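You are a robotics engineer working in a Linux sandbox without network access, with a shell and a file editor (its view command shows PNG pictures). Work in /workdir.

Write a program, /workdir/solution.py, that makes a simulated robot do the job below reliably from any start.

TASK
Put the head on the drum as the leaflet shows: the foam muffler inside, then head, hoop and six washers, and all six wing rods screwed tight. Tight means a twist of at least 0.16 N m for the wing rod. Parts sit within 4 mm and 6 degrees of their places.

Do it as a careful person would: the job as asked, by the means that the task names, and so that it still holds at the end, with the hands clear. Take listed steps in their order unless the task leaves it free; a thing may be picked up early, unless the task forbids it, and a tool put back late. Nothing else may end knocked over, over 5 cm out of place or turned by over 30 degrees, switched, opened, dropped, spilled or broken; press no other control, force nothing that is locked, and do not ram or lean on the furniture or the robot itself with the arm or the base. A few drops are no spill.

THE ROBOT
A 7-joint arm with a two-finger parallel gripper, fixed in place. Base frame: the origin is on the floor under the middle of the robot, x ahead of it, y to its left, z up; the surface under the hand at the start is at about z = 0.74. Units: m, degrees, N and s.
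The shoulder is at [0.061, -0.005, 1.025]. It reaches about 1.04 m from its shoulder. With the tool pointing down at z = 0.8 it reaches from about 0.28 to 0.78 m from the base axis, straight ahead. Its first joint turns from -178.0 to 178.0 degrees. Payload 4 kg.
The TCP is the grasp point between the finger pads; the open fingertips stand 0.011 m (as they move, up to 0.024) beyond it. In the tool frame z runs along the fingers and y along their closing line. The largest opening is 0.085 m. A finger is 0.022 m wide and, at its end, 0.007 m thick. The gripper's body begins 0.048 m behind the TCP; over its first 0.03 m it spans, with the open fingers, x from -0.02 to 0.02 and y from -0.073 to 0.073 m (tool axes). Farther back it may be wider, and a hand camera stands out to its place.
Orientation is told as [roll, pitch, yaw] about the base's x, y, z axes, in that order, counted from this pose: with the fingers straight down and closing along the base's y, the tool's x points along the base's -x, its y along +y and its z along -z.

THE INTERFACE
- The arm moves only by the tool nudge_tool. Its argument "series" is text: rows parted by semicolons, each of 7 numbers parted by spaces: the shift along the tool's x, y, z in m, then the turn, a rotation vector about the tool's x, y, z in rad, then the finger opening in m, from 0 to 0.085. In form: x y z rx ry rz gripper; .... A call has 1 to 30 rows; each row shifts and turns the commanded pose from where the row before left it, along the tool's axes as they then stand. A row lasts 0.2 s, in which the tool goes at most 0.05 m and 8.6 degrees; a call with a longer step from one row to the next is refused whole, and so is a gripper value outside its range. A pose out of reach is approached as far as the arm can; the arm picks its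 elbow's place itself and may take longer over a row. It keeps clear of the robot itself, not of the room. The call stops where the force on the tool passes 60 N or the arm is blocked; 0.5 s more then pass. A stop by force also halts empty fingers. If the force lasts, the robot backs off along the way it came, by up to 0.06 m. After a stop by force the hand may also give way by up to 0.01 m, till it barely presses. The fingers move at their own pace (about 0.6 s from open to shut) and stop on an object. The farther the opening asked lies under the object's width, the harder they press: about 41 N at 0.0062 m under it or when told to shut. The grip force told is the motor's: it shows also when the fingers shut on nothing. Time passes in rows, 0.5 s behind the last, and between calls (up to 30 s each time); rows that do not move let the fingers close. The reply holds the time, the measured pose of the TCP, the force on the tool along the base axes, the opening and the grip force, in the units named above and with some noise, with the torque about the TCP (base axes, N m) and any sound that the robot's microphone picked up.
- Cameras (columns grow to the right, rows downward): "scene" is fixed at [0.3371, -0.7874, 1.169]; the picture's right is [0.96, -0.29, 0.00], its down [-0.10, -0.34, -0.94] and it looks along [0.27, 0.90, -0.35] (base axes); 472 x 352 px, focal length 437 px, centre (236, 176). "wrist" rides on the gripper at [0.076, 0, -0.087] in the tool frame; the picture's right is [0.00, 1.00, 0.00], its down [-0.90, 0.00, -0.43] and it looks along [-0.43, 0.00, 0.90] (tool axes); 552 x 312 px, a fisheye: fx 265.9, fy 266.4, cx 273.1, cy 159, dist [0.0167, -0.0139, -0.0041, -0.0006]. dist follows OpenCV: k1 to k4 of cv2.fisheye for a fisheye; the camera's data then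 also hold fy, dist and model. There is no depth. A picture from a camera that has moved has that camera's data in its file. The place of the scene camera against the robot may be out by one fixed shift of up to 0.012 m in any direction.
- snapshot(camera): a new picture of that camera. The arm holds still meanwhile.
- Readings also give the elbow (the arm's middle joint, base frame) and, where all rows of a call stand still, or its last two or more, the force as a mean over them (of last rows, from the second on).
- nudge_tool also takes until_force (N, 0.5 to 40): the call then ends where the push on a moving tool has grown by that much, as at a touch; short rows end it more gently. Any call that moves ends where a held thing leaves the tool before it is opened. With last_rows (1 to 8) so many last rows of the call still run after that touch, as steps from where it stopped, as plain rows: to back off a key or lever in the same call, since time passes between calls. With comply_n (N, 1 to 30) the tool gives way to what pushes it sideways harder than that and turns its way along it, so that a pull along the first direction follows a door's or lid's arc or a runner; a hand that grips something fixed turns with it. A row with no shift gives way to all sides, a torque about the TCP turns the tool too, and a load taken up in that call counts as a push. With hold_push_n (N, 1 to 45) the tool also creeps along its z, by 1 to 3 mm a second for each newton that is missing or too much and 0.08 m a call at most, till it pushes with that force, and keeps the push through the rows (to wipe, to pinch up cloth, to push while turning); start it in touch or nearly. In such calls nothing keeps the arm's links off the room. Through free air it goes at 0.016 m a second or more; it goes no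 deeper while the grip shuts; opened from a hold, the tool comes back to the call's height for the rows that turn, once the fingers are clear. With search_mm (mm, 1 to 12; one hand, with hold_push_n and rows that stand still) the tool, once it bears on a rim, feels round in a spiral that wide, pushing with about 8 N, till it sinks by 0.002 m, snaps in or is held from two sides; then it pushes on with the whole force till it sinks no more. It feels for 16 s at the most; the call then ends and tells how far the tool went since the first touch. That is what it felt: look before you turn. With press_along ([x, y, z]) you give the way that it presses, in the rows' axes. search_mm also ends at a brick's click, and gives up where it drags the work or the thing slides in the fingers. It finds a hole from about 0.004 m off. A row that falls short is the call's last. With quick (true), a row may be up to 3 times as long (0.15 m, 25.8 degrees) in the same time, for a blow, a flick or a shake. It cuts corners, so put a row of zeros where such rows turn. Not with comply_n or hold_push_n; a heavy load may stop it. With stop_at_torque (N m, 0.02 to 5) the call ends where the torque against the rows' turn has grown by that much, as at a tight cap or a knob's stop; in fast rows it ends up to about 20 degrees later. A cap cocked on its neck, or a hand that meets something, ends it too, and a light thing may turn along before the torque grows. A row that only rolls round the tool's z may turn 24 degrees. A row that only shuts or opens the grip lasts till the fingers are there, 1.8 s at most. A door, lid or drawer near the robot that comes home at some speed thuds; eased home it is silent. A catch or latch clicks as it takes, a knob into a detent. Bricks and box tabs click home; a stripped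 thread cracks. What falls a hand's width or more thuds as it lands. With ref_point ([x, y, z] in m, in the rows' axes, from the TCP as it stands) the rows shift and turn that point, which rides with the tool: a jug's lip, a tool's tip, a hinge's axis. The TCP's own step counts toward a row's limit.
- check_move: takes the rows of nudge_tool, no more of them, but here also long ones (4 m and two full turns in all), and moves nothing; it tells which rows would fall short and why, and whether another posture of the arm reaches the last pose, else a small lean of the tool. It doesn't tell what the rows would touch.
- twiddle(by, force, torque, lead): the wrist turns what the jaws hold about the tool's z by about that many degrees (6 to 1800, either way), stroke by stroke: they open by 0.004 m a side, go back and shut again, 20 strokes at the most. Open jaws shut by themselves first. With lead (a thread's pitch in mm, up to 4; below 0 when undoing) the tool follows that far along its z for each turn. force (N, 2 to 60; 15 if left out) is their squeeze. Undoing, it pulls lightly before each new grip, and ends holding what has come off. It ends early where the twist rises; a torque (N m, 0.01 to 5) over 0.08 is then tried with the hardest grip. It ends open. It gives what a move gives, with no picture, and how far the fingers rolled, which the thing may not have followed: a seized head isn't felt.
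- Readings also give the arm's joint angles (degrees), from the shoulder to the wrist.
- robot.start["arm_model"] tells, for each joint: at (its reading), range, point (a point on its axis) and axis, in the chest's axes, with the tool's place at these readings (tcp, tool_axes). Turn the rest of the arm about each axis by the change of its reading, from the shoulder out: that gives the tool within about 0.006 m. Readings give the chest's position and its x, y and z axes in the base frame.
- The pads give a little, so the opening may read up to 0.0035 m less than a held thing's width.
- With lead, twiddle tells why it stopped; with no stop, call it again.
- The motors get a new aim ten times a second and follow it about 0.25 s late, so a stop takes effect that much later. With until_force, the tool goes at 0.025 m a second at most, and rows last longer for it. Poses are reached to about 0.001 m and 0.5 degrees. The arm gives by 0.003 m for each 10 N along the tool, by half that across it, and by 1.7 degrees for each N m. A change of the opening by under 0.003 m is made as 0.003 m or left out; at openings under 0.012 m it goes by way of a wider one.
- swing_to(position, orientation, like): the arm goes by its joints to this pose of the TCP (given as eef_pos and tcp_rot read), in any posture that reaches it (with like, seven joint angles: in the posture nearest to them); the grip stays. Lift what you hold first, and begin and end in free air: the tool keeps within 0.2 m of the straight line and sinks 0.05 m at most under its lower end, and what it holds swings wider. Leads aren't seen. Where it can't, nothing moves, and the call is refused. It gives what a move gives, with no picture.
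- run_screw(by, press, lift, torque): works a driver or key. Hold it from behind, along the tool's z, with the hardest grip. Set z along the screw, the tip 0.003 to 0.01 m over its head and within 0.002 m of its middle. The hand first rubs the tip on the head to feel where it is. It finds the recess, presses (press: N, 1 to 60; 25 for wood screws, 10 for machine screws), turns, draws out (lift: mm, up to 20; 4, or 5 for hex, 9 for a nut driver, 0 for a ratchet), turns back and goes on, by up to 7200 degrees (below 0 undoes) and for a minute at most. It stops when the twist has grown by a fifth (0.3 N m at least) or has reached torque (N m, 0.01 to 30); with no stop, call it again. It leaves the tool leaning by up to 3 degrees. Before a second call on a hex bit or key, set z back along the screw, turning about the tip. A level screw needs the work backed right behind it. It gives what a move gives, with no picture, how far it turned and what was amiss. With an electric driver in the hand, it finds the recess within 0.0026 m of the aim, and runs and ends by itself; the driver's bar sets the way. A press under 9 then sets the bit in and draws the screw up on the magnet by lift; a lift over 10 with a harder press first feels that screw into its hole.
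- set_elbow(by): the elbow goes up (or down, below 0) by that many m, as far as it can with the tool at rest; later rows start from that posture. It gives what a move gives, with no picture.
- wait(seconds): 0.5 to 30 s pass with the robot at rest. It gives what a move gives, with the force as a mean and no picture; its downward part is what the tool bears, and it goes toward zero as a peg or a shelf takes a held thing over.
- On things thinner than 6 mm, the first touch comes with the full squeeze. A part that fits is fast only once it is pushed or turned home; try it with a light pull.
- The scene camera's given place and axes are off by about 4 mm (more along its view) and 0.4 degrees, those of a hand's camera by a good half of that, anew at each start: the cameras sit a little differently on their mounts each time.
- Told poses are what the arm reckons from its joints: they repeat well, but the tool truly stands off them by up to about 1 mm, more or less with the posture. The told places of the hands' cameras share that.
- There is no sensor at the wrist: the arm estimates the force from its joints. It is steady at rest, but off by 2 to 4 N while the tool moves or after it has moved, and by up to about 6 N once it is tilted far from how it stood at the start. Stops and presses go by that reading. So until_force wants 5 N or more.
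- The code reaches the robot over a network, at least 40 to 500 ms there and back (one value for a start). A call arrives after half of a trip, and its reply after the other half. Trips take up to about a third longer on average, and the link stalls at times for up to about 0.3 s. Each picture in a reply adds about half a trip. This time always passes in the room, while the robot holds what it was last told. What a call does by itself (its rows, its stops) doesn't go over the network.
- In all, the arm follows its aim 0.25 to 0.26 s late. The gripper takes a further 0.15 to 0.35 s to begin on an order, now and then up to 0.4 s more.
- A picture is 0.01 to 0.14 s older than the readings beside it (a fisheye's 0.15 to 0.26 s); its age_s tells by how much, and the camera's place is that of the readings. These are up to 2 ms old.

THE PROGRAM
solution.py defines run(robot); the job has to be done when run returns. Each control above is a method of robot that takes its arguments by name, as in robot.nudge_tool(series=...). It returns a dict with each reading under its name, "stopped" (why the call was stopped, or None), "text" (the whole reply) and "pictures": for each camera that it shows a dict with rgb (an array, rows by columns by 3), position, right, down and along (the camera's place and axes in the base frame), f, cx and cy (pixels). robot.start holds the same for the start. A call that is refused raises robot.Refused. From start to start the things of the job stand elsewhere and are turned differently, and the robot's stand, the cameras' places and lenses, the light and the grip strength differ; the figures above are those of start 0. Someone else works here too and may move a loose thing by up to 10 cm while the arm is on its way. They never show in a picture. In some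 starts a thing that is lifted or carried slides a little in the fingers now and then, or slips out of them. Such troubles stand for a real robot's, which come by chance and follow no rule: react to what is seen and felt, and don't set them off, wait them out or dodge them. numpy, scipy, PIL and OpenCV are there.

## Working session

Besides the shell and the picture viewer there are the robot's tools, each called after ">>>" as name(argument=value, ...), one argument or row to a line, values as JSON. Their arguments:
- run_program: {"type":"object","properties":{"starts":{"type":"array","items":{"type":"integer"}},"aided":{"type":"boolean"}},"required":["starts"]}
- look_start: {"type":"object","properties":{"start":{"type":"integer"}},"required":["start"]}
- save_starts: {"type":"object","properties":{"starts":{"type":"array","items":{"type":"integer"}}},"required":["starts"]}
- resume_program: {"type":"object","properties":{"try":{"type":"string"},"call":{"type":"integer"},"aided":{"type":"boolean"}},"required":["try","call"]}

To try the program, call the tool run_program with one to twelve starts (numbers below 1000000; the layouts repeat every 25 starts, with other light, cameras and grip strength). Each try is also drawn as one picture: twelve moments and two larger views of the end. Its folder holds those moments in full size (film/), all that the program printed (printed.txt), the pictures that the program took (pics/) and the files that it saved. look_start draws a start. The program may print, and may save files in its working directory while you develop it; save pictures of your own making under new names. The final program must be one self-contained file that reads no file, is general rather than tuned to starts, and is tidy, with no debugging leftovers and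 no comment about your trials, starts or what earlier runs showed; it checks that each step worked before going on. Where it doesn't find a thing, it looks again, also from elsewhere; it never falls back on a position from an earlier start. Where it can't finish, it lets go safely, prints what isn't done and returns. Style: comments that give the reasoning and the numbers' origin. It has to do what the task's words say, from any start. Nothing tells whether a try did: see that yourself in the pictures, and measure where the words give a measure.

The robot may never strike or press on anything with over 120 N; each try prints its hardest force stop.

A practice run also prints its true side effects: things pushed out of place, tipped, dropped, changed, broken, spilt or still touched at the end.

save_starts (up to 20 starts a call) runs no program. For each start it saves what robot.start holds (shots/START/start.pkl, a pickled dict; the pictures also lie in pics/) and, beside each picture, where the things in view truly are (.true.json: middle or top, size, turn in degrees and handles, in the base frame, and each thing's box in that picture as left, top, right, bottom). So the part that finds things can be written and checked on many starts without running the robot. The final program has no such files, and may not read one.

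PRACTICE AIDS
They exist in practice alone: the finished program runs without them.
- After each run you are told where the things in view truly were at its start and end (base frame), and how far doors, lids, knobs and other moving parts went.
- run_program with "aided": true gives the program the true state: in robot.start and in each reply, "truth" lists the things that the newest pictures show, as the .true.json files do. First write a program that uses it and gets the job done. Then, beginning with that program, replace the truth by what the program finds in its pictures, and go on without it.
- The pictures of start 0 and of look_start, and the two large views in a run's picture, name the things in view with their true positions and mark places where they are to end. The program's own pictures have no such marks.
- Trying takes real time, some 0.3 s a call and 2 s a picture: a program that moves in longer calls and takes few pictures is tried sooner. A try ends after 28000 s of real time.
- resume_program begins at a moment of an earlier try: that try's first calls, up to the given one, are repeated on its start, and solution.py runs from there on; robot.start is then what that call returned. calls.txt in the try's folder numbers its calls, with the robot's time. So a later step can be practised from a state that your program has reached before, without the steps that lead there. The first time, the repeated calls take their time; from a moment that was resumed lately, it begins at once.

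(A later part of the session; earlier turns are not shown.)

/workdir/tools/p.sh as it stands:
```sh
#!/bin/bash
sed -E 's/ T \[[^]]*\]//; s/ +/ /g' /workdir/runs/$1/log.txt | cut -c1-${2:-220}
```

>>> run_program(
  starts=[125,126,127,130,131,139,140,146,149,128,133,137],
  aided=true,
)

```text
start 125: the program ran to its end; ended at 2589 s after 1497 calls; force stops 0; side effects: none; picture: runs/024_start125/film.png
truly, at the start (base frame, m): drum head middle [0.73, 0.36, 0.794], turned -90.0 degrees; foam muffler middle [0.507, -0.07, 0.77], turned 41.0 degrees; sleeve washer middle [0.566, -0.115, 0.773], turned -90.0 degrees; drum hoop middle [0.733, -0.23, 0.769], turned -90.0 degrees; sleeve washer middle [0.566, -0.16, 0.773], turned -90.0 degrees; sleeve washer middle [0.566, -0.25, 0.773], turned -90.0 degrees; sleeve washer middle [0.566, -0.205, 0.773], turned -90.0 degrees; sleeve washer middle [0.566, -0.295, 0.773], turned -90.0 degrees; sleeve washer middle [0.566, -0.34, 0.773], turned -90.0 degrees; wing rod middle [0.506, 0.319, 0.747], turned -73.0 degrees; wing rod middle [0.488, 0.46, 0.747], turned 39.0 degrees; wing rod middle [0.46, 0.469, 0.75], turned 120.0 degrees; wing rod middle [0.527, 0.203, 0.748], turned 19.0 degrees; wing rod middle [0.543, 0.356, 0.772], turned -91.0 degrees; wing rod middle [0.566, 0.282, 0.79], turned 0.0 degrees
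truly, at the end (base frame, m): drum head middle [0.735, 0.064, 0.824], turned -178.0 degrees; sleeve washer middle [0.856, 0.07, 0.831], turned -51.0 degrees; drum hoop middle [0.736, 0.065, 0.829], turned -28.0 degrees; sleeve washer middle [0.791, 0.172, 0.831], turned -22.0 degrees; sleeve washer middle [0.614, 0.06, 0.831], turned -66.0 degrees; sleeve washer middle [0.671, 0.167, 0.831], turned -128.0 degrees; sleeve washer middle [0.679, -0.042, 0.831], turned -11.0 degrees; sleeve washer middle [0.8, -0.037, 0.831], turned -111.0 degrees; wing rod middle [0.679, -0.042, 0.835], turned -6.0 degrees; wing rod middle [0.791, 0.172, 0.835], turned -167.0 degrees; wing rod middle [0.67, 0.167, 0.835], turned -164.0 degrees; wing rod middle [0.8, -0.037, 0.835], turned 25.0 degrees; wing rod middle [0.614, 0.06, 0.835], turned 6.0 degrees; wing rod middle [0.856, 0.07, 0.835], turned 80.0 degrees; drum shell middle [0.735, 0.065, 0.791], turned -88.0 degrees; drum work board middle [0.708, 0.065, 0.769], turned -90.0 degrees
solution.py:1232: RuntimeWarning: invalid value encountered in arccos
  lean = np.degrees(np.arccos(-axes[:, 2, 2]))

start 126: the program ran to its end; ended at 1532 s after 775 calls; force stops 0; side effects: none; picture: runs/024_start126/film.png
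truly, at the start (base frame, m): drum head middle [0.68, 0.31, 0.794], turned -90.0 degrees; foam muffler middle [0.457, -0.088, 0.77], turned 141.0 degrees; sleeve washer middle [0.516, -0.165, 0.773], turned -90.0 degrees; drum hoop middle [0.683, -0.28, 0.769], turned -90.0 degrees; sleeve washer middle [0.516, -0.21, 0.773], turned -90.0 degrees; sleeve washer middle [0.516, -0.3, 0.773], turned -90.0 degrees; sleeve washer middle [0.516, -0.255, 0.773], turned -90.0 degrees; sleeve washer middle [0.516, -0.345, 0.773], turned -90.0 degrees; sleeve washer middle [0.516, -0.39, 0.773], turned -90.0 degrees; wing rod middle [0.455, 0.215, 0.747], turned -97.0 degrees; wing rod middle [0.478, 0.351, 0.748], turned -152.0 degrees; wing rod middle [0.556, 0.491, 0.747], turned -57.0 degrees; wing rod middle [0.541, 0.171, 0.761], turned 158.0 degrees; wing rod middle [0.449, 0.316, 0.747], turned -130.0 degrees; wing rod middle [0.537, 0.222, 0.789], turned -25.0 degrees; purple towel middle [0.486, 0.573, 0.761], its own corners [[0.473, 0.488, 0.744], [0.41, 0.558, 0.745], [0.387, 0.708, 0.719], [0.662, 0.63, 0.748]], 35% lying open
truly, at the end (base frame, m): drum head middle [0.627, 0.015, 0.824], turned -179.0 degrees; sleeve washer middle [0.516, -0.165, 0.773], turned -90.0 degrees; drum hoop middle [0.525, -0.331, 0.774], turned -98.0 degrees; sleeve washer middle [0.516, -0.209, 0.777], turned -52.0 degrees; sleeve washer middle [0.516, -0.3, 0.773], turned -90.0 degrees; sleeve washer middle [0.517, -0.254, 0.773], turned -90.0 degrees; sleeve washer middle [0.516, -0.345, 0.773], turned -90.0 degrees; sleeve washer middle [0.516, -0.39, 0.773], turned -90.0 degrees; wing rod middle [0.516, 0.327, 0.79], turned 41.0 degrees; wing rod middle [0.516, 0.42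, 0.79], turned -123.0 degrees; wing rod middle [0.516, 0.232, 0.79], turned -119.0 degrees; wing rod middle [0.517, 0.279, 0.79], turned 87.0 degrees; wing rod middle [0.516, 0.373, 0.79], turned -114.0 degrees; wing rod middle [0.515, 0.185, 0.79], turned -149.0 degrees; orange band t-shirt middle [0.62, -0.599, 0.775], its own corners (two of the hem, then the upper outer ends) [[0.625, -0.518, 0.742], [0.643, -0.594, 0.741], [0.522, -0.615, 0.741], [0.693, -0.538, 0.743]], the middle of its top edge [0.567, -0.691, 0.742], 17% lying open; drum shell middle [0.626, 0.014, 0.791], turned -89.0 degrees

start 127: the program ran to its end; ended at 1590 s after 843 calls; force stops 0; side effects: none; picture: runs/024_start127/film.png
truly, at the start (base frame, m): drum head middle [0.68, 0.36, 0.794], turned -90.0 degrees; foam muffler middle [0.503, -0.045, 0.784], turned -100.0 degrees; sleeve washer middle [0.516, -0.115, 0.773], turned -90.0 degrees; drum hoop middle [0.683, -0.23, 0.769], turned -90.0 degrees; sleeve washer middle [0.516, -0.16, 0.773], turned -90.0 degrees; sleeve washer middle [0.516, -0.25, 0.773], turned -90.0 degrees; sleeve washer middle [0.516, -0.205, 0.773], turned -90.0 degrees; sleeve washer middle [0.516, -0.295, 0.773], turned -90.0 degrees; sleeve washer middle [0.516, -0.34, 0.773], turned -90.0 degrees; wing rod middle [0.453, 0.299, 0.747], turned -34.0 degrees; wing rod middle [0.457, 0.411, 0.747], turned -77.0 degrees; wing rod middle [0.482, 0.448, 0.758], turned -90.0 degrees; wing rod middle [0.495, 0.218, 0.761], turned 5.0 degrees; wing rod middle [0.442, 0.501, 0.747], turned -59.0 degrees; purple towel middle [0.486, 0.623, 0.761], its own corners [[0.473, 0.538, 0.744], [0.41, 0.608, 0.745], [0.387, 0.758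, 0.719], [0.662, 0.68, 0.748]], 35% lying open
truly, at the end (base frame, m): drum head middle [0.629, -0.105, 0.802], turned -175.0 degrees; foam muffler middle [0.623, 0.06, 0.796], turned -81.0 degrees; sleeve washer middle [0.516, -0.115, 0.773], turned -90.0 degrees; drum hoop middle [0.629, -0.106, 0.813], turned -23.0 degrees; sleeve washer middle [0.516, -0.16, 0.773], turned -90.0 degrees; sleeve washer middle [0.516, -0.25, 0.773], turned -90.0 degrees; sleeve washer middle [0.516, -0.205, 0.773], turned -90.0 degrees; sleeve washer middle [0.516, -0.295, 0.773], turned -90.0 degrees; sleeve washer middle [0.516, -0.34, 0.773], turned -90.0 degrees; wing rod middle [0.515, 0.423, 0.79], turned -149.0 degrees; wing rod middle [0.517, 0.47, 0.79], turned 29.0 degrees; wing rod middle [0.515, 0.236, 0.79], turned -179.0 degrees; wing rod middle [0.54, 0.311, 0.764], turned -84.0 degrees; drum shell middle [0.623, 0.061, 0.791], turned -88.0 degrees; drum work board middle [0.658, 0.065, 0.769], turned -90.0 degrees

start 130: the program ran to its end; ended at 3657 s after 1837 calls; force stops 0; side effects: none; picture: runs/024_start130/film.png
truly, at the start (base frame, m): drum head middle [0.226, 0.806, 0.794], turned -45.0 degrees; foam muffler middle [0.409, 0.4, 0.784], turned -135.0 degrees; sleeve washer middle [0.446, 0.354, 0.773], turned -45.0 degrees; drum hoop middle [0.646, 0.391, 0.769], turned -45.0 degrees; sleeve washer middle [0.478, 0.323, 0.773], turned -45.0 degrees; sleeve washer middle [0.542, 0.259, 0.773], turned -45.0 degrees; sleeve washer middle [0.51, 0.291, 0.773], turned -45.0 degrees; sleeve washer middle [0.573, 0.227, 0.773], turned -45.0 degrees; sleeve washer middle [0.605, 0.195, 0.773], turned -45.0 degrees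; wing rod middle [0.118, 0.655, 0.789], turned -58.0 degrees; wing rod middle [0.037, 0.7, 0.751], turned -23.0 degrees; wing rod middle [0.071, 0.622, 0.747], turned 70.0 degrees; wing rod middle [0.183, 0.534, 0.747], turned -74.0 degrees; wing rod middle [0.017, 0.803, 0.757], turned 25.0 degrees
truly, at the end (base frame, m): drum head middle [0.355, 0.489, 0.824], turned -127.0 degrees; sleeve washer middle [0.428, 0.585, 0.831], turned 26.0 degrees; drum hoop middle [0.355, 0.489, 0.829], turned -38.0 degrees; sleeve washer middle [0.281, 0.393, 0.831], turned -13.0 degrees; sleeve washer middle [0.235, 0.505, 0.831], turned -81.0 degrees; sleeve washer middle [0.401, 0.377, 0.831], turned 43.0 degrees; sleeve washer middle [0.475, 0.473, 0.831], turned -74.0 degrees; wing rod middle [0.281, 0.393, 0.835], turned 24.0 degrees; wing rod middle [0.235, 0.505, 0.835], turned 65.0 degrees; wing rod middle [0.475, 0.474, 0.839], turned -45.0 degrees; wing rod middle [0.308, 0.601, 0.839], turned 152.0 degrees; wing rod middle [0.428, 0.585, 0.835], turned -156.0 degrees; wing rod middle [0.401, 0.377, 0.839], turned 133.0 degrees; drum shell middle [0.355, 0.489, 0.791], turned -37.0 degrees; drum work board middle [0.419, 0.582, 0.769], turned -45.0 degrees; drum leaflet middle [0.618, 0.786, 0.873], turned -45.0 degrees
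solution.py:1232: RuntimeWarning: invalid value encountered in arccos
  lean = np.degrees(np.arccos(-axes[:, 2, 2]))

start 131: the program ran to its end; ended at 2002 s after 1035 calls; force stops 0; side effects: none; picture: runs/024_start131/film.png
truly, at the start (base frame, m): drum head middle [0.806, -0.226, 0.794], turned -135.0 degrees; foam muffler middle [0.534, -0.172, 0.77], turned 3.0 degrees; sleeve washer middle [0.354, -0.446, 0.773], turned -135.0 degrees; drum hoop middle [0.391, -0.646, 0.769], turned -135.0 degrees; sleeve washer middle [0.322, -0.478, 0.773], turned -135.0 degrees; sleeve washer middle [0.259, -0.542, 0.773], turned -135.0 degrees; sleeve washer middle [0.291, -0.51, 0.773], turned -135.0 degrees; sleeve washer middle [0.227, -0.573, 0.773], turned -135.0 degrees; sleeve washer middle [0.195, -0.605, 0.773], turned -135.0 degrees; wing rod middle [0.594, -0.083, 0.747], turned 108.0 degrees; wing rod middle [0.71, 0.017, 0.747], turned -68.0 degrees; wing rod middle [0.735, -0.066, 0.79], turned -45.0 degrees; wing rod middle [0.602, -0.199, 0.79], turned -45.0 degrees; wing rod middle [0.661, -0.071, 0.747], turned -87.0 degrees; wing rod middle [0.591, -0.15, 0.747], turned 104.0 degrees
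truly, at the end (base frame, m): drum head middle [0.504, -0.35, 0.824], turned 130.0 degrees; drum hoop middle [0.504, -0.35, 0.829], turned -73.0 degrees; sleeve washer middle [0.619, -0.314, 0.831], turned -58.0 degrees; sleeve washer middle [0.415, -0.267, 0.831], turned -124.0 degrees; sleeve washer middle [0.531, -0.232, 0.831], turned -179.0 degrees; sleeve washer middle [0.388, -0.385, 0.831], turned -54.0 degrees; sleeve washer middle [0.477, -0.468, 0.831], turned -138.0 degrees; wing rod middle [0.388, -0.385, 0.839], turned -135.0 degrees; wing rod middle [0.592, -0.433, 0.839], turned 53.0 degrees; wing rod middle [0.62, -0.315, 0.839], turned 63.0 degrees; wing rod middle [0.416, -0.268, 0.839], turned 56.0 degrees; wing rod middle [0.477, -0.468, 0.839], turned 45.0 degrees; wing rod middle [0.531, -0.232, 0.839], turned -115.0 degrees; drum shell middle [0.504, -0.35, 0.791], turned -133.0 degrees; drum work board middle [0.582, -0.419, 0.769], turned -135.0 degrees

start 139: the program ran to its end; ended at 3605 s after 1778 calls; force stops 0; side effects: tom rod on the floor; picture: runs/024_start139/film.png
truly, at the start (base frame, m): drum head middle [0.68, 0.26, 0.794], turned -90.0 degrees; foam muffler middle [0.427, -0.157, 0.767], turned -89.0 degrees; sleeve washer middle [0.516, -0.215, 0.773], turned -90.0 degrees; drum hoop middle [0.683, -0.33, 0.769], turned -90.0 degrees; sleeve washer middle [0.516, -0.26, 0.773], turned -90.0 degrees; sleeve washer middle [0.516, -0.35, 0.773], turned -90.0 degrees; sleeve washer middle [0.516, -0.305, 0.773], turned -90.0 degrees; sleeve washer middle [0.516, -0.395, 0.773], turned -90.0 degrees; sleeve washer middle [0.516, -0.44, 0.773], turned -90.0 degrees; wing rod middle [0.459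, 0.139, 0.747], turned 132.0 degrees; wing rod middle [0.464, 0.369, 0.747], turned -5.0 degrees; wing rod middle [0.368, 0.25, 0.747], turned -26.0 degrees; wing rod middle [0.552, 0.119, 0.761], turned 132.0 degrees; wing rod middle [0.474, 0.23, 0.747], turned -22.0 degrees; wing rod middle [0.476, 0.289, 0.747], turned -30.0 degrees; drum shell middle [0.693, -0.035, 0.791], turned -90.0 degrees
truly, at the end (base frame, m): drum head middle [0.623, -0.032, 0.824], turned -122.0 degrees; sleeve washer middle [0.744, -0.037, 0.831], turned -72.0 degrees; drum hoop middle [0.623, -0.033, 0.829], turned -92.0 degrees; sleeve washer middle [0.501, -0.029, 0.831], turned -57.0 degrees; sleeve washer middle [0.565, 0.074, 0.831], turned -121.0 degrees; sleeve washer middle [0.558, -0.136, 0.831], turned 6.0 degrees; sleeve washer middle [0.516, -0.44, 0.773], turned -90.0 degrees; wing rod middle [0.517, 0.275, 0.79], turned -130.0 degrees; wing rod middle [0.516, 0.323, 0.79], turned -138.0 degrees; wing rod middle [0.517, 0.37, 0.79], turned 60.0 degrees; wing rod middle [0.516, 0.135, 0.79], turned -179.0 degrees; wing rod middle [0.516, 0.182, 0.79], turned 61.0 degrees; drum shell middle [0.623, -0.033, 0.791], turned -91.0 degrees; drum work board middle [0.658, -0.035, 0.769], turned -90.0 degrees; drum leaflet middle [0.949, -0.029, 0.873], turned -89.0 degrees

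start 140: the program ran to its end; ended at 2604 s after 1385 calls; force stops 0; side effects: none; picture: runs/024_start140/film.png
truly, at the start (base frame, m): drum head middle [0.68, 0.46, 0.794], turned -90.0 degrees; foam muffler middle [0.526, 0.065, 0.784], turned -90.0 degrees; sleeve washer middle [0.516, -0.015, 0.773], turned -90.0 degrees; drum hoop middle [0.683, -0.13, 0.769], turned -90.0 degrees; sleeve washer middle [0.516, -0.06, 0.773], turned -90.0 degrees; sleeve washer middle [0.516, -0.15, 0.773], turned -90.0 degrees; sleeve washer middle [0.516, -0.105, 0.773], turned -90.0 degrees; sleeve washer middle [0.516, -0.195, 0.773], turned -90.0 degrees; sleeve washer middle [0.516, -0.24, 0.773], turned -90.0 degrees; wing rod middle [0.429, 0.509, 0.746], turned -177.0 degrees; wing rod middle [0.497, 0.532, 0.789], turned 83.0 degrees; wing rod middle [0.469, 0.565, 0.748], turned -139.0 degrees; wing rod middle [0.597, 0.323, 0.761], turned -108.0 degrees; wing rod middle [0.449, 0.501, 0.747], turned 6.0 degrees; wing rod middle [0.469, 0.417, 0.747], turned 6.0 degrees
truly, at the end (base frame, m): drum head middle [0.692, 0.168, 0.824], turned -176.0 degrees; sleeve washer middle [0.812, 0.177, 0.831], turned -91.0 degrees; drum hoop middle [0.692, 0.167, 0.829], turned -85.0 degrees; sleeve washer middle [0.743, 0.276, 0.831], turned -18.0 degrees; sleeve washer middle [0.571, 0.157, 0.831], turned -69.0 degrees; sleeve washer middle [0.622, 0.266, 0.831], turned -114.0 degrees; sleeve washer middle [0.64, 0.057, 0.831], turned -6.0 degrees; sleeve washer middle [0.76, 0.067, 0.831], turned -149.0 degrees; wing rod middle [0.57, 0.157, 0.835], turned -180.0 degrees; wing rod middle [0.811, 0.177, 0.835], turned 57.0 degrees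; wing rod middle [0.622, 0.266, 0.835], turned 24.0 degrees; wing rod middle [0.742, 0.276, 0.835], turned 21.0 degrees; wing rod middle [0.639, 0.057, 0.835], turned 4.0 degrees; wing rod middle [0.76, 0.067, 0.835], turned -161.0 degrees; drum shell middle [0.691, 0.167, 0.791], turned -85.0 degrees; drum work board middle [0.658, 0.165, 0.769], turned -90.0 degrees

start 146: the program ran to its end; ended at 3443 s after 1597 calls; force stops 0; side effects: none; picture: runs/024_start146/film.png
truly, at the start (base frame, m): drum head middle [0.68, 0.46, 0.794], turned -90.0 degrees; foam muffler middle [0.533, 0.067, 0.784], turned -89.0 degrees; sleeve washer middle [0.516, -0.015, 0.773], turned -90.0 degrees; drum hoop middle [0.683, -0.13, 0.769], turned -90.0 degrees; sleeve washer middle [0.516, -0.06, 0.773], turned -90.0 degrees; sleeve washer middle [0.516, -0.15, 0.773], turned -90.0 degrees; sleeve washer middle [0.516, -0.105, 0.773], turned -90.0 degrees; sleeve washer middle [0.516, -0.195, 0.773], turned -90.0 degrees; sleeve washer middle [0.516, -0.24, 0.773], turned -90.0 degrees; wing rod middle [0.49, 0.606, 0.747], turned -40.0 degrees; wing rod middle [0.462, 0.485, 0.747], turned -128.0 degrees; wing rod middle [0.465, 0.422, 0.75], turned -82.0 degrees; wing rod middle [0.475, 0.041, 0.752], turned -100.0 degrees; wing rod middle [0.516, 0.476, 0.79], turned 0.0 degrees; wing rod middle [0.63, 0.322, 0.761], turned -55.0 degrees; drum shell middle [0.693, 0.165, 0.791], turned -90.0 degrees
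truly, at the end (base frame, m): drum head middle [0.586, 0.144, 0.824], turned -160.0 degrees; sleeve washer middle [0.705, 0.167, 0.831], turned -78.0 degrees; drum hoop middle [0.586, 0.143, 0.829], turned -78.0 degrees; sleeve washer middle [0.625, 0.258, 0.831], turned -12.0 degrees; sleeve washer middle [0.468, 0.119, 0.831], turned -66.0 degrees; sleeve washer middle [0.506, 0.234, 0.831], turned -139.0 degrees; sleeve washer middle [0.548, 0.029, 0.831], turned 0.0 degrees; sleeve washer middle [0.667, 0.053, 0.831], turned -85.0 degrees; wing rod middle [0.548, 0.028, 0.835], turned -154.0 degrees; wing rod middle [0.625, 0.258, 0.835], turned 43.0 degrees; wing rod middle [0.705, 0.167, 0.835], turned 18.0 degrees; wing rod middle [0.506, 0.234, 0.835], turned 31.0 degrees; wing rod middle [0.667, 0.052, 0.835], turned 176.0 degrees; wing rod middle [0.468, 0.119, 0.835], turned -158.0 degrees; drum shell middle [0.587, 0.143, 0.791], turned -79.0 degrees; drum work board middle [0.658, 0.165, 0.769], turned -90.0 degrees

start 149: the program ran to its end; ended at 3301 s after 1552 calls; force stops 0; side effects: none; picture: runs/024_start149/film.png
truly, at the start (base frame, m): drum head middle [0.73, 0.31, 0.794], turned -90.0 degrees; foam muffler middle [0.512, -0.097, 0.777], turned 150.0 degrees; sleeve washer middle [0.566, -0.165, 0.773], turned -90.0 degrees; drum hoop middle [0.733, -0.28, 0.769], turned -90.0 degrees; sleeve washer middle [0.566, -0.21, 0.773], turned -90.0 degrees; sleeve washer middle [0.566, -0.3, 0.773], turned -90.0 degrees; sleeve washer middle [0.566, -0.255, 0.773], turned -90.0 degrees; sleeve washer middle [0.566, -0.345, 0.773], turned -90.0 degrees; sleeve washer middle [0.566, -0.39, 0.773], turned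 -90.0 degrees; wing rod middle [0.539, 0.366, 0.772], turned -63.0 degrees; wing rod middle [0.555, 0.473, 0.746], turned 142.0 degrees; wing rod middle [0.45, 0.42, 0.747], turned -24.0 degrees; wing rod middle [0.633, 0.169, 0.761], turned -8.0 degrees; wing rod middle [0.457, 0.234, 0.747], turned 108.0 degrees; wing rod middle [0.511, 0.215, 0.751], turned -176.0 degrees
truly, at the end (base frame, m): drum head middle [0.617, 0.011, 0.824], turned 175.0 degrees; sleeve washer middle [0.738, 0.014, 0.831], turned -76.0 degrees; drum hoop middle [0.617, 0.012, 0.829], turned -29.0 degrees; sleeve washer middle [0.497, 0.009, 0.831], turned -69.0 degrees; sleeve washer middle [0.559, -0.094, 0.831], turned 12.0 degrees; sleeve washer middle [0.68, -0.092, 0.831], turned -78.0 degrees; wing rod middle [0.497, 0.01, 0.835], turned -59.0 degrees; wing rod middle [0.676, 0.118, 0.835], turned 10.0 degrees; wing rod middle [0.555, 0.116, 0.835], turned -168.0 degrees; wing rod middle [0.68, -0.092, 0.835], turned 172.0 degrees; wing rod middle [0.559, -0.094, 0.835], turned -174.0 degrees; wing rod middle [0.739, 0.014, 0.835], turned -149.0 degrees; drum shell middle [0.618, 0.012, 0.791], turned -89.0 degrees; drum work board middle [0.708, 0.015, 0.769], turned -90.0 degrees

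start 128: the program ran to its end; ended at 1146 s after 727 calls; force stops 0; side effects: none; picture: runs/024_start128/film.png
truly, at the start (base frame, m): drum head middle [0.68, 0.46, 0.794], turned -90.0 degrees; foam muffler middle [0.428, 0.034, 0.77], turned -19.0 degrees; sleeve washer middle [0.516, -0.015, 0.773], turned -90.0 degrees; drum hoop middle [0.683, -0.13, 0.769], turned -90.0 degrees; sleeve washer middle [0.516, -0.06, 0.773], turned -90.0 degrees; sleeve washer middle [0.516, -0.15, 0.773], turned -90.0 degrees; sleeve washer middle [0.516, -0.105, 0.773], turned -90.0 degrees; sleeve washer middle [0.516, -0.195, 0.773], turned -90.0 degrees; sleeve washer middle [0.516, -0.24, 0.773], turned -90.0 degrees; wing rod middle [0.516, 0.429, 0.79], turned 0.0 degrees; wing rod middle [0.446, 0.451, 0.747], turned 155.0 degrees; wing rod middle [0.449, 0.387, 0.747], turned 144.0 degrees; wing rod middle [0.57, 0.31, 0.761], turned -153.0 degrees; wing rod middle [0.477, 0.586, 0.747], turned -14.0 degrees; wing rod middle [0.516, 0.382, 0.79], turned 0.0 degrees; drum work board middle [0.658, 0.165, 0.769], turned -90.0 degrees
truly, at the end (base frame, m): drum head middle [0.612, 0.154, 0.824], turned -178.0 degrees; foam muffler middle [0.428, 0.034, 0.77], turned -19.0 degrees; sleeve washer middle [0.515, -0.016, 0.773], turned -90.0 degrees; drum hoop middle [0.611, 0.153, 0.829], turned -85.0 degrees; sleeve washer middle [0.516, -0.061, 0.773], turned -80.0 degrees; sleeve washer middle [0.591, 0.062, 0.838], turned -16.0 degrees; sleeve washer middle [0.545, -0.032, 0.76], turned -72.0 degrees; sleeve washer middle [0.555, 0.0, 0.76], turned -109.0 degrees; wing rod middle [0.343, 0.028, 0.747], turned 145.0 degrees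; wing rod middle [0.689, -0.027, 0.761], turned -6.0 degrees; wing rod middle [0.628, 0.153, 0.843], turned -128.0 degrees; wing rod middle [0.412, 0.339, 0.747], turned -107.0 degrees; wing rod middle [0.477, 0.586, 0.747], turned -14.0 degrees; wing rod middle [0.628, 0.12, 0.837], turned -47.0 degrees; purple towel middle [0.486, 0.723, 0.761], its own corners [[0.474, 0.638, 0.744], [0.41, 0.708, 0.745], [0.387, 0.858, 0.719], [0.663, 0.78, 0.748]], 35% lying open; drum work board middle [0.658, 0.165, 0.769], turned -90.0 degrees

start 133: the program ran to its end; ended at 835 s after 522 calls; force stops 0; side effects: none; picture: runs/024_start133/film.png
truly, at the start (base frame, m): drum head middle [0.73, 0.16, 0.794], turned -90.0 degrees; foam muffler middle [0.506, -0.25, 0.77], turned -49.0 degrees; sleeve washer middle [0.566, -0.315, 0.773], turned -90.0 degrees; drum hoop middle [0.733, -0.43, 0.769], turned -90.0 degrees; sleeve washer middle [0.566, -0.36, 0.773], turned -90.0 degrees; sleeve washer middle [0.566, -0.45, 0.773], turned -90.0 degrees; sleeve washer middle [0.566, -0.405, 0.773], turned -90.0 degrees; sleeve washer middle [0.566, -0.495, 0.773], turned -90.0 degrees; sleeve washer middle [0.566, -0.54, 0.773], turned -90.0 degrees; wing rod middle [0.464, 0.197, 0.747], turned 4.0 degrees; wing rod middle [0.466, 0.263, 0.747], turned 97.0 degrees; wing rod middle [0.504, 0.264, 0.747], turned 102.0 degrees; wing rod middle [0.487, -0.039, 0.747], turned -48.0 degrees; wing rod middle [0.516, 0.219, 0.75], turned -107.0 degrees; wing rod middle [0.566, 0.082, 0.79], turned 0.0 degrees; purple towel middle [0.536, 0.422, 0.761], its own corners [[0.524, 0.338, 0.744], [0.46, 0.408, 0.745], [0.437, 0.558, 0.719], [0.713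, 0.48, 0.748]], 35% lying open
truly, at the end (base frame, m): drum head middle [0.617, -0.12, 0.824], turned -123.0 degrees; foam muffler middle [0.502, -0.24, 0.77], turned -49.0 degrees; sleeve washer middle [0.565, -0.315, 0.773], turned -101.0 degrees; drum hoop middle [0.617, -0.118, 0.829], turned 26.0 degrees; sleeve washer middle [0.567, -0.36, 0.773], turned -94.0 degrees; sleeve washer middle [0.618, -0.34, 0.76], turned -85.0 degrees; sleeve washer middle [0.599, -0.329, 0.762], turned -91.0 degrees; sleeve washer middle [0.659, -0.113, 0.836], turned -84.0 degrees; sleeve washer middle [0.566, -0.54, 0.773], turned -90.0 degrees; wing rod middle [0.494, 0.064, 0.747], turned 41.0 degrees; wing rod middle [0.441, 0.188, 0.747], turned -9.0 degrees; wing rod middle [0.487, -0.039, 0.747], turned -48.0 degrees; wing rod middle [0.515, 0.219, 0.75], turned -107.0 degrees; wing rod middle [0.566, 0.082, 0.79], turned 0.0 degrees; orange band t-shirt middle [0.67, -0.749, 0.775], its own corners (two of the hem, then the upper outer ends) [[0.674, -0.669, 0.742], [0.693, -0.744, 0.741], [0.571, -0.766, 0.741], [0.743, -0.689, 0.743]], the middle of its top edge [0.617, -0.841, 0.742], 17% lying open; drum shell middle [0.617, -0.119, 0.791], turned -94.0 degrees

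start 137: the program ran to its end; ended at 891 s after 454 calls; force stops 0; side effects: none; picture: runs/024_start137/film.png
truly, at the start (base frame, m): drum head middle [0.68, 0.16, 0.794], turned -90.0 degrees; foam muffler middle [0.432, -0.23, 0.77], turned -162.0 degrees; sleeve washer middle [0.516, -0.315, 0.773], turned -90.0 degrees; drum hoop middle [0.683, -0.43, 0.769], turned -90.0 degrees; sleeve washer middle [0.516, -0.36, 0.773], turned -90.0 degrees; sleeve washer middle [0.516, -0.45, 0.773], turned -90.0 degrees; sleeve washer middle [0.516, -0.405, 0.773], turned -90.0 degrees; sleeve washer middle [0.516, -0.495, 0.773], turned -90.0 degrees; sleeve washer middle [0.516, -0.54, 0.773], turned -90.0 degrees; wing rod middle [0.399, 0.254, 0.747], turned 82.0 degrees; wing rod middle [0.405, 0.136, 0.747], turned 61.0 degrees; wing rod middle [0.472, 0.28, 0.747], turned -173.0 degrees; wing rod middle [0.567, 0.013, 0.761], turned -27.0 degrees; wing rod middle [0.458, 0.148, 0.747], turned -29.0 degrees; wing rod middle [0.516, 0.082, 0.79], turned 0.0 degrees; drum work board middle [0.658, -0.135, 0.769], turned -90.0 degrees
truly, at the end (base frame, m): drum head middle [0.614, -0.128, 0.824], turned -130.0 degrees; foam muffler middle [0.432, -0.23, 0.77], turned -162.0 degrees; sleeve washer middle [0.516, -0.315, 0.773], turned -90.0 degrees; drum hoop middle [0.56, -0.386, 0.781], turned -85.0 degrees; sleeve washer middle [0.516, -0.36, 0.773], turned -90.0 degrees; sleeve washer middle [0.516, -0.45, 0.773], turned -88.0 degrees; sleeve washer middle [0.517, -0.405, 0.773], turned -89.0 degrees; sleeve washer middle [0.516, -0.495, 0.774], turned -90.0 degrees; sleeve washer middle [0.516, -0.54, 0.773], turned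 -90.0 degrees; wing rod middle [0.399, 0.254, 0.747], turned 82.0 degrees; wing rod middle [0.516, 0.129, 0.79], turned 29.0 degrees; wing rod middle [0.516, 0.176, 0.79], turned 63.0 degrees; wing rod middle [0.458, 0.148, 0.747], turned -29.0 degrees; wing rod middle [0.516, 0.082, 0.79], turned 0.0 degrees; drum shell middle [0.613, -0.128, 0.791], turned -95.0 degrees; orange band t-shirt middle [0.62, -0.749, 0.775], its own corners (two of the hem, then the upper outer ends) [[0.624, -0.669, 0.742], [0.643, -0.744, 0.741], [0.521, -0.766, 0.741], [0.693, -0.689, 0.743]], the middle of its top edge [0.567, -0.841, 0.742], 17% lying open
```

```bash
cd /workdir; for r in runs/024_*; do echo "## $r"; tools/p.sh ${r#runs/} 150 | grep -E "^=====|MISHAP|^Failed|Error|REFUSED" | sed -E 's/===== //; s/ cpu [0-9]+//; s/\.[0-9]( |$)/\1/' | tr '\n' ';' | cut -c1-1300; echo; done
```

```text
## runs/024_start125
muffler t 74;head t 155;rack t 227;MISHAP a thing slipped from the fingers t 532;draw t 832;hoop t 871;washers t 914;start 3 t 1119;start 0 t 1226; REFUSED [ 34. 31. -0. 81. 10. 56. 141.] [ -2. 57. 0. 30. -15. 90. -99.] [ -2. 57. 0. 30. -15. 90. -99.] [0.7408 0.0581 0.97 ] it found no way there; ;start 2 t 1360;start 5 t 1473;start 1 t 1570;start 4 t 1675;tighten 3 t 1780;tighten 0 t 1904;tighten 2 t 2025;tighten 5 t 2152;tighten 1 t 2279;tighten 4 t 2398;check t 2514;home t 2564;DONE t 2588;

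## runs/024_start126
muffler t 79;head t 158;rack t 231;MISHAP the move was stopped: stopped in row 4: the held thing left the tool; the commanded pose is now the measured one t 306;draw t 942;hoop t 984;MISHAP the move was stopped: stopped in row 13: the held thing left the tool; the commanded pose is now the measured one t 1004;MISHAP the move was stopped: stopped in row 13: the held thing left the tool; the commanded pose is now the measured one t 1054;MISHAP the move was stopped: stopped in row 13: the held thing left the tool; the commanded pose is now the measured one t 1116;MISHAP the move was stopped: stopped in row 13: the held thing left the tool; the commanded pose is now the measured one t 1200;MISHAP the move was stopped: stopped in row 13: the held thing left the tool; the commanded pose is now the measured one t 1292;MISHAP the move was stopped: stopped in row 13: the held thing left the tool; the commanded pose is now the measured one t 1377;MISHAP the move was stopped: stopped in row 13: the held thing left the tool; the commanded pose is now the measured one t 1438;MISHAP the move was stopped: stopped in row 13: the held thing left the tool; the commanded pose is now the measured one t 1528;FAILED t 1532;

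## runs/024_start127
muffler t 79;head t 164;rack t 235; REFUSED [ 6. 18. -42. 112. -101. -7. 101.] [ 28. 30. -25. 102. -46. 28. 80.] [66. 54. -0. 82. 65. 93. 41.] [0.3381 0.519 0.9733] it found no way ther; REFUSED [ 4. 15. -3. 85. -100. -8. 100.] [ 24. 15. -2. 85. -45. 26. 80.] [66. 15. 0. 85. 65. 93. 41.] [0.6245 0.384 1.2353] it found no way there; no; REFUSED [ 51. 13. -4. 121. -136. -61. 56.] [ 55. 25. -3. 105. -73. -11. 55.] [65. 50. -0. 72. 55. 89. 53.] [0.4616 0.5332 1.0213] it found no way the; REFUSED [ 51. 15. -4. 85. -87. -25. 53.] [ 56. 15. -2. 85. -40. 13. 54.] [65. 15. 0. 85. 55. 89. 53.] [0.3944 0.623 1.272 ] it found no way there; no;draw t 1137;hoop t 1181;MISHAP the move was stopped: stopped in row 13: the held thing left the tool; the commanded pose is now the measured one t 1265;FAILED t 1589;

## runs/024_start128
head t 82;rack t 173;draw t 354;hoop t 401;drop washer t 444;drop washer t 474;drop washer t 501;drop washer t 564;drop washer t 636;drop washer t 693;drop rod t 769;drop rod t 841;drop rod t 899;drop rod t 985;tour t 1040;

## runs/024_start130
muffler t 94;head t 205;rack t 285;MISHAP the fingers missed a thing t 491;MISHAP the fingers missed a thing t 617;MISHAP the move was stopped: stopped in row 4: the held thing left the tool; the commanded pose is now the measured one t 742; REFUSED [ 85. 12. -13. 116. -53. 8. 14.] [ 105. 11. 0. 123. -126. -35. 85.] [ 105. 11. 0. 123. -126. -35. 85.] [0.0879 0.442 0.97 ] it found no way t; REFUSED [ 85. 12. -13. 116. -53. 8. 14.] [ 85. 15. 0. 85. -53. 8. 14.] [ 85. 15. 0. 85. -53. 8. 14.] [0.0853 0.7162 1.2977] it found no way there; no; REFUSED [ 85. 12. -13. 116. -53. 8. 14.] [ 95. 9. -7. 115. -6. 26. -32.] [105. 5. 0. 115. 41. 44. -78.] [-0.0506 0.4645 0.9992] it found no way there; REFUSED [ 85.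 12. -13. 116. -53. 8. 14.] [ 85. 15. 0. 85. -53. 8. 14.] [ 85. 15. 0. 85. -53. 8. 14.] [0.0853 0.7162 1.2977] it found no way there; no; REFUSED [ 85. 12. -13. 116. -53. 8. 14.] [ 82. 6. -25. 114. -135. -46. 99.] [ 82. 6. -25. 114. -135. -46. 99.] [0.0879 0.442 1.0378] it found no way ; REFUSED [ 85. 12. -13. 116. -53. 8. 14.] [ 85. 15. 0. 85. -53. 8. 14.] [ 85. 15. 0. 85. -53. 8. 14.] [0.0853 0.7162 1.2977] it found no way there; no; REFUSED [ 68. 16. -45. 122. 65. 46. -105.] [ 89. 17. -0. 102. 2. 49. -10.] [ 89. 17. -0. 102. 2. 49. -10.] [0.0765 0.4641 0.97 ] it found no way ther; R

## runs/024_start131
muffler t 82;head t 180;rack t 266; REFUSED [-18. 19. 19. 113. 119. -38. -84.] [ -2. 37. 9. 87. 88. 25. -12.] [14. 55. -0. 61. 57. 89. 61.] [ 0.7764 -0.2471 1.039 ] it found no way ther; REFUSED [-16. 15. 2. 85. 118. -38. -84.] [ -1. 15. 1. 85. 88. 25. -11.] [14. 15. 0. 85. 57. 89. 61.] [ 0.7491 -0.1503 1.3231] it found no way there; ; REFUSED [-16. 15. 2. 85. 118. -38. -84.] [ 3. 31. 14. 56. 81. 34. 9.] [ 21. 48. 25. 27. 44. 107. 101.] [ 0.8171 -0.248 1.4125] it found no way there;; REFUSED [-15. 15. 2. 85. 118. -38. -84.] [ 3. 15. 1. 85. 81. 34. 9.] [ 21. 15. 0. 85. 44. 107. 101.] [ 0.7323 -0.1409 1.3051] it found no way there; ; REFUSED [ -7. 29. 4. 95. 137. -34. -118.] [ 2. 45. 2. 72. 95. 33. -29.] [ 10. 60. 0. 50. 53. 100. 60.] [ 0.8747 -0.1637 1.0836] it found no way there; REFUSED [ -4. 15. 3. 85. 136. -34. -116.] [ 3. 15. 2. 85. 94. 33. -28.] [ 10. 15. 0. 85. 53. 100. 60.] [ 0.7396 -0.1498 1.3425] it found no way there; REFUSED [ -4. 15. 3. 85. 136. -34. -116.] [ 7. 32. 14. 58. 89. 40. -13.] [ 18. 49. 25. 31. 43. 113. 91.] [ 0.8161 -0.2186 1.4094] it found no way the; REFUSED [ -2. 15. 2. 85. 135. -34. -116.] [ 8. 15. 1. 85. 89. 40. -13.] [ 18. 15. 0. 85. 43.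 113. 91.] [ 0.7306 -0.1182 1.3335] it found no way there; REFUSED [ -3. 15. 2. 85. 134. -34. -115.] [11. 34. 29. 5

## runs/024_start133
head t 76;MISHAP there is no way to a place t 115;rack t 196; REFUSED [-34. 13. 3. 122. 126. -50. -62.] [ 5. 32. 1. 97. 88. 23. -7.] [43. 51. -0. 71. 50. 95. 49.] [ 0.7553 -0.0756 1.0067] it found no way there; ; REFUSED [-31. 15. 4. 85. 125. -51. -62.] [ 6. 15. 2. 85. 87. 22. -6.] [43. 15. 0. 85. 50. 95. 49.] [ 0.7666 -0.0605 1.3221] it found no way there; no; REFUSED [-31. 15. 4. 85. 125. -51. -62.] [11. 29. 15. 65. 84. 30. 11.] [ 53. 42. 25. 45. 43. 110. 84.] [ 0.8371 -0.1375 1.3642] it found no way there; REFUSED [-29. 15. 3. 85. 124. -51. -61.] [12. 15. 1. 85. 84. 29. 12.] [ 53. 15. 0. 85. 43. 110. 84.] [ 0.756 -0.0213 1.3132] it found no way there; n; REFUSED [-29. 15. 3. 85. 124. -51. -61.] [16. 31. 29. 65. 74. 27. 16.] [ 62. 47. 55. 45. 24. 104. 94.] [ 0.8311 -0.173 1.3496] it found no way there;; REFUSED [-27. 15. 2. 85. 124. -51. -62.] [17. 15. 1. 85. 74. 27. 16.] [ 62. 15. 0. 85. 24. 104. 94.] [0.7531 0.0669 1.2921] it found no way there; no;MISHAP there is no way to a place t 358;draw t 509;hoop t 553;drop washer t 605;drop washer t 636;drop washer t 663;drop washer t 717;drop washer t 773;drop washer t 829;AttributeError: 'NoneType' object has no attribute 'opening';FAILED t 834;

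## runs/024_start137
head t 74;rack t 149; REFUSED [ 61. 14. -6. 119. -130. -53. 71.] [ 57. 25. -4. 106. -71. -4. 62.] [47. 47. -0. 80. 47. 94. 43.] [0.3965 0.5582 1.0037] it found no way ther; REFUSED [ 56. 15. -3. 85. -83. -17. 62.] [ 53. 15. -1. 85. -41. 20. 57.] [47. 15. 0. 85. 47. 94. 43.] [0.4041 0.6026 1.2462] it found no way there; n;MISHAP there is no way to a place t 211;draw t 428;hoop t 470;MISHAP the move was stopped: stopped in row 13: the held thing left the tool; the commanded pose is now the measured one t 493;MISHAP the move was stopped: stopped in row 13: the held thing left the tool; the commanded pose is now the measured one t 547;MISHAP the move was stopped: stopped in row 13: the held thing left the tool; the commanded pose is now the measured one t 606;MISHAP the move was stopped: stopped in row 13: the held thing left the tool; the commanded pose is now the measured one t 659;MISHAP the move was stopped: stopped in row 13: the held thing left the tool; the commanded pose is now the measured one t 722;MISHAP the move was stopped: stopped in row 13: the held thing left the tool; the commanded pose is now the measured one t 762;MISHAP the move was stopped: stopped in row 12: the held thing left the tool; the commanded pose is now the measured one t 825;MISHAP the move was stoppe

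## runs/024_start139
muffler t 76;head t 244;rack t 310; REFUSED [-36. 36. -13. 81. 56. 16. -60.] [-54. 27. -6. 96. 92. -27. -57.] [-72. 19. 0. 111. 130. -69. -54.] [ 0.6154 -0.4206 1.0821] it found no way ; REFUSED [-36. 15. 1. 85. 54. 17. -59.] [-54. 15. 0. 85. 92. -26. -57.] [-72. 15. 0. 85. 130. -69. -54.] [ 0.5759 -0.4803 1.3236] it found no way ther;MISHAP the move was stopped: stopped in row 22: the held thing left the tool; the commanded pose is now the measured one t 456; REFUSED [ 16. 5. 6. 122. 162. -35. -134.] [ 41. 29. 3. 103. 114. 29. -47.] [65. 53. -0. 83. 65. 93. 40.] [0.6799 0.3141 1.0539] it found no way there; REFUSED [ 21. 15. 6. 85. 159. -36. -132.] [ 43. 15. 3. 85. 112. 28. -46.] [65. 15. 0. 85. 65. 93. 40.] [0.6762 0.3499 1.3851] it found no way there; ; REFUSED [ 21. 15. 6. 85. 159. -36. -132.] [ 50. 27. 16. 79. 108. 29. -31.] [79. 39. 25. 73. 57. 93. 70.] [0.742 0.3626 1.3058] it found no way there;; REFUSED [ 24. 15. 4. 85. 156. -36. -130.] [ 51. 15. 2. 85. 106. 28. -30.] [79. 15. 0. 85. 57. 93. 70.] [0.6153 0.4379 1.3712] it found no way there; ;MISHAP the fingers missed a thing t 904;MISHAP the fingers missed a thing t 948;MISHAP the fingers missed a thing t 998; REFUSED [-20. 17. -1. 122. 118. -81. -43.] [ 6. 28. -1. 89. 66. 16. -6.] [ 32. 39. -0. 56. 15. 112. 30.] [0.792

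## runs/024_start140
muffler t 88;head t 181;rack t 258;draw t 794;hoop t 839;washers t 884;start 3 t 1104;start 0 t 1227;start 2 t 1336;start 5 t 1454;start 1 t 1572;start 4 t 1687;tighten 3 t 1803;tighten 0 t 1914;tighten 2 t 2044;tighten 5 t 2172;tighten 1 t 2294;tighten 4 t 2404;check t 2524;home t 2578;DONE t 2603;

## runs/024_start146
muffler t 107;head t 208;rack t 293;MISHAP the fingers missed a thing t 855;MISHAP the move was stopped: stopped in row 4: the held thing left the tool; the commanded pose is now the measured one t 1156;draw t 1285;hoop t 1339;washers t 1397;start 3 t 1656;start 0 t 1794;start 2 t 1933;start 5 t 2072;start 1 t 2213;start 4 t 2345;tighten 3 t 2476;tighten 0 t 2622;tighten 2 t 2758;tighten 5 t 2886;tighten 1 t 3022;tighten 4 t 3150;check t 3271;MISHAP the fingers missed a wing t 3310;MISHAP the fingers missed a wing t 3353;MISHAP the fingers missed a wing t 3395;MISHAP the fingers missed a wing t 3438;FAILED t 3442;

## runs/024_start149
muffler t 103;head t 199;MISHAP there is no way to a place t 237;rack t 355;draw t 1228;hoop t 1286;washers t 1337;start 3 t 1588;start 0 t 1728;start 2 t 1846;start 5 t 1984;start 1 t 2115;start 4 t 2243;tighten 3 t 2359;tighten 0 t 2496;tighten 2 t 2645;tighten 5 t 2771;tighten 1 t 2890;tighten 4 t 3022;check t 3142;MISHAP the fingers missed a wing t 3177;MISHAP the fingers missed a wing t 3218;MISHAP the fingers missed a wing t 3257;MISHAP the fingers missed a wing t 3296;FAILED t 3300;
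```

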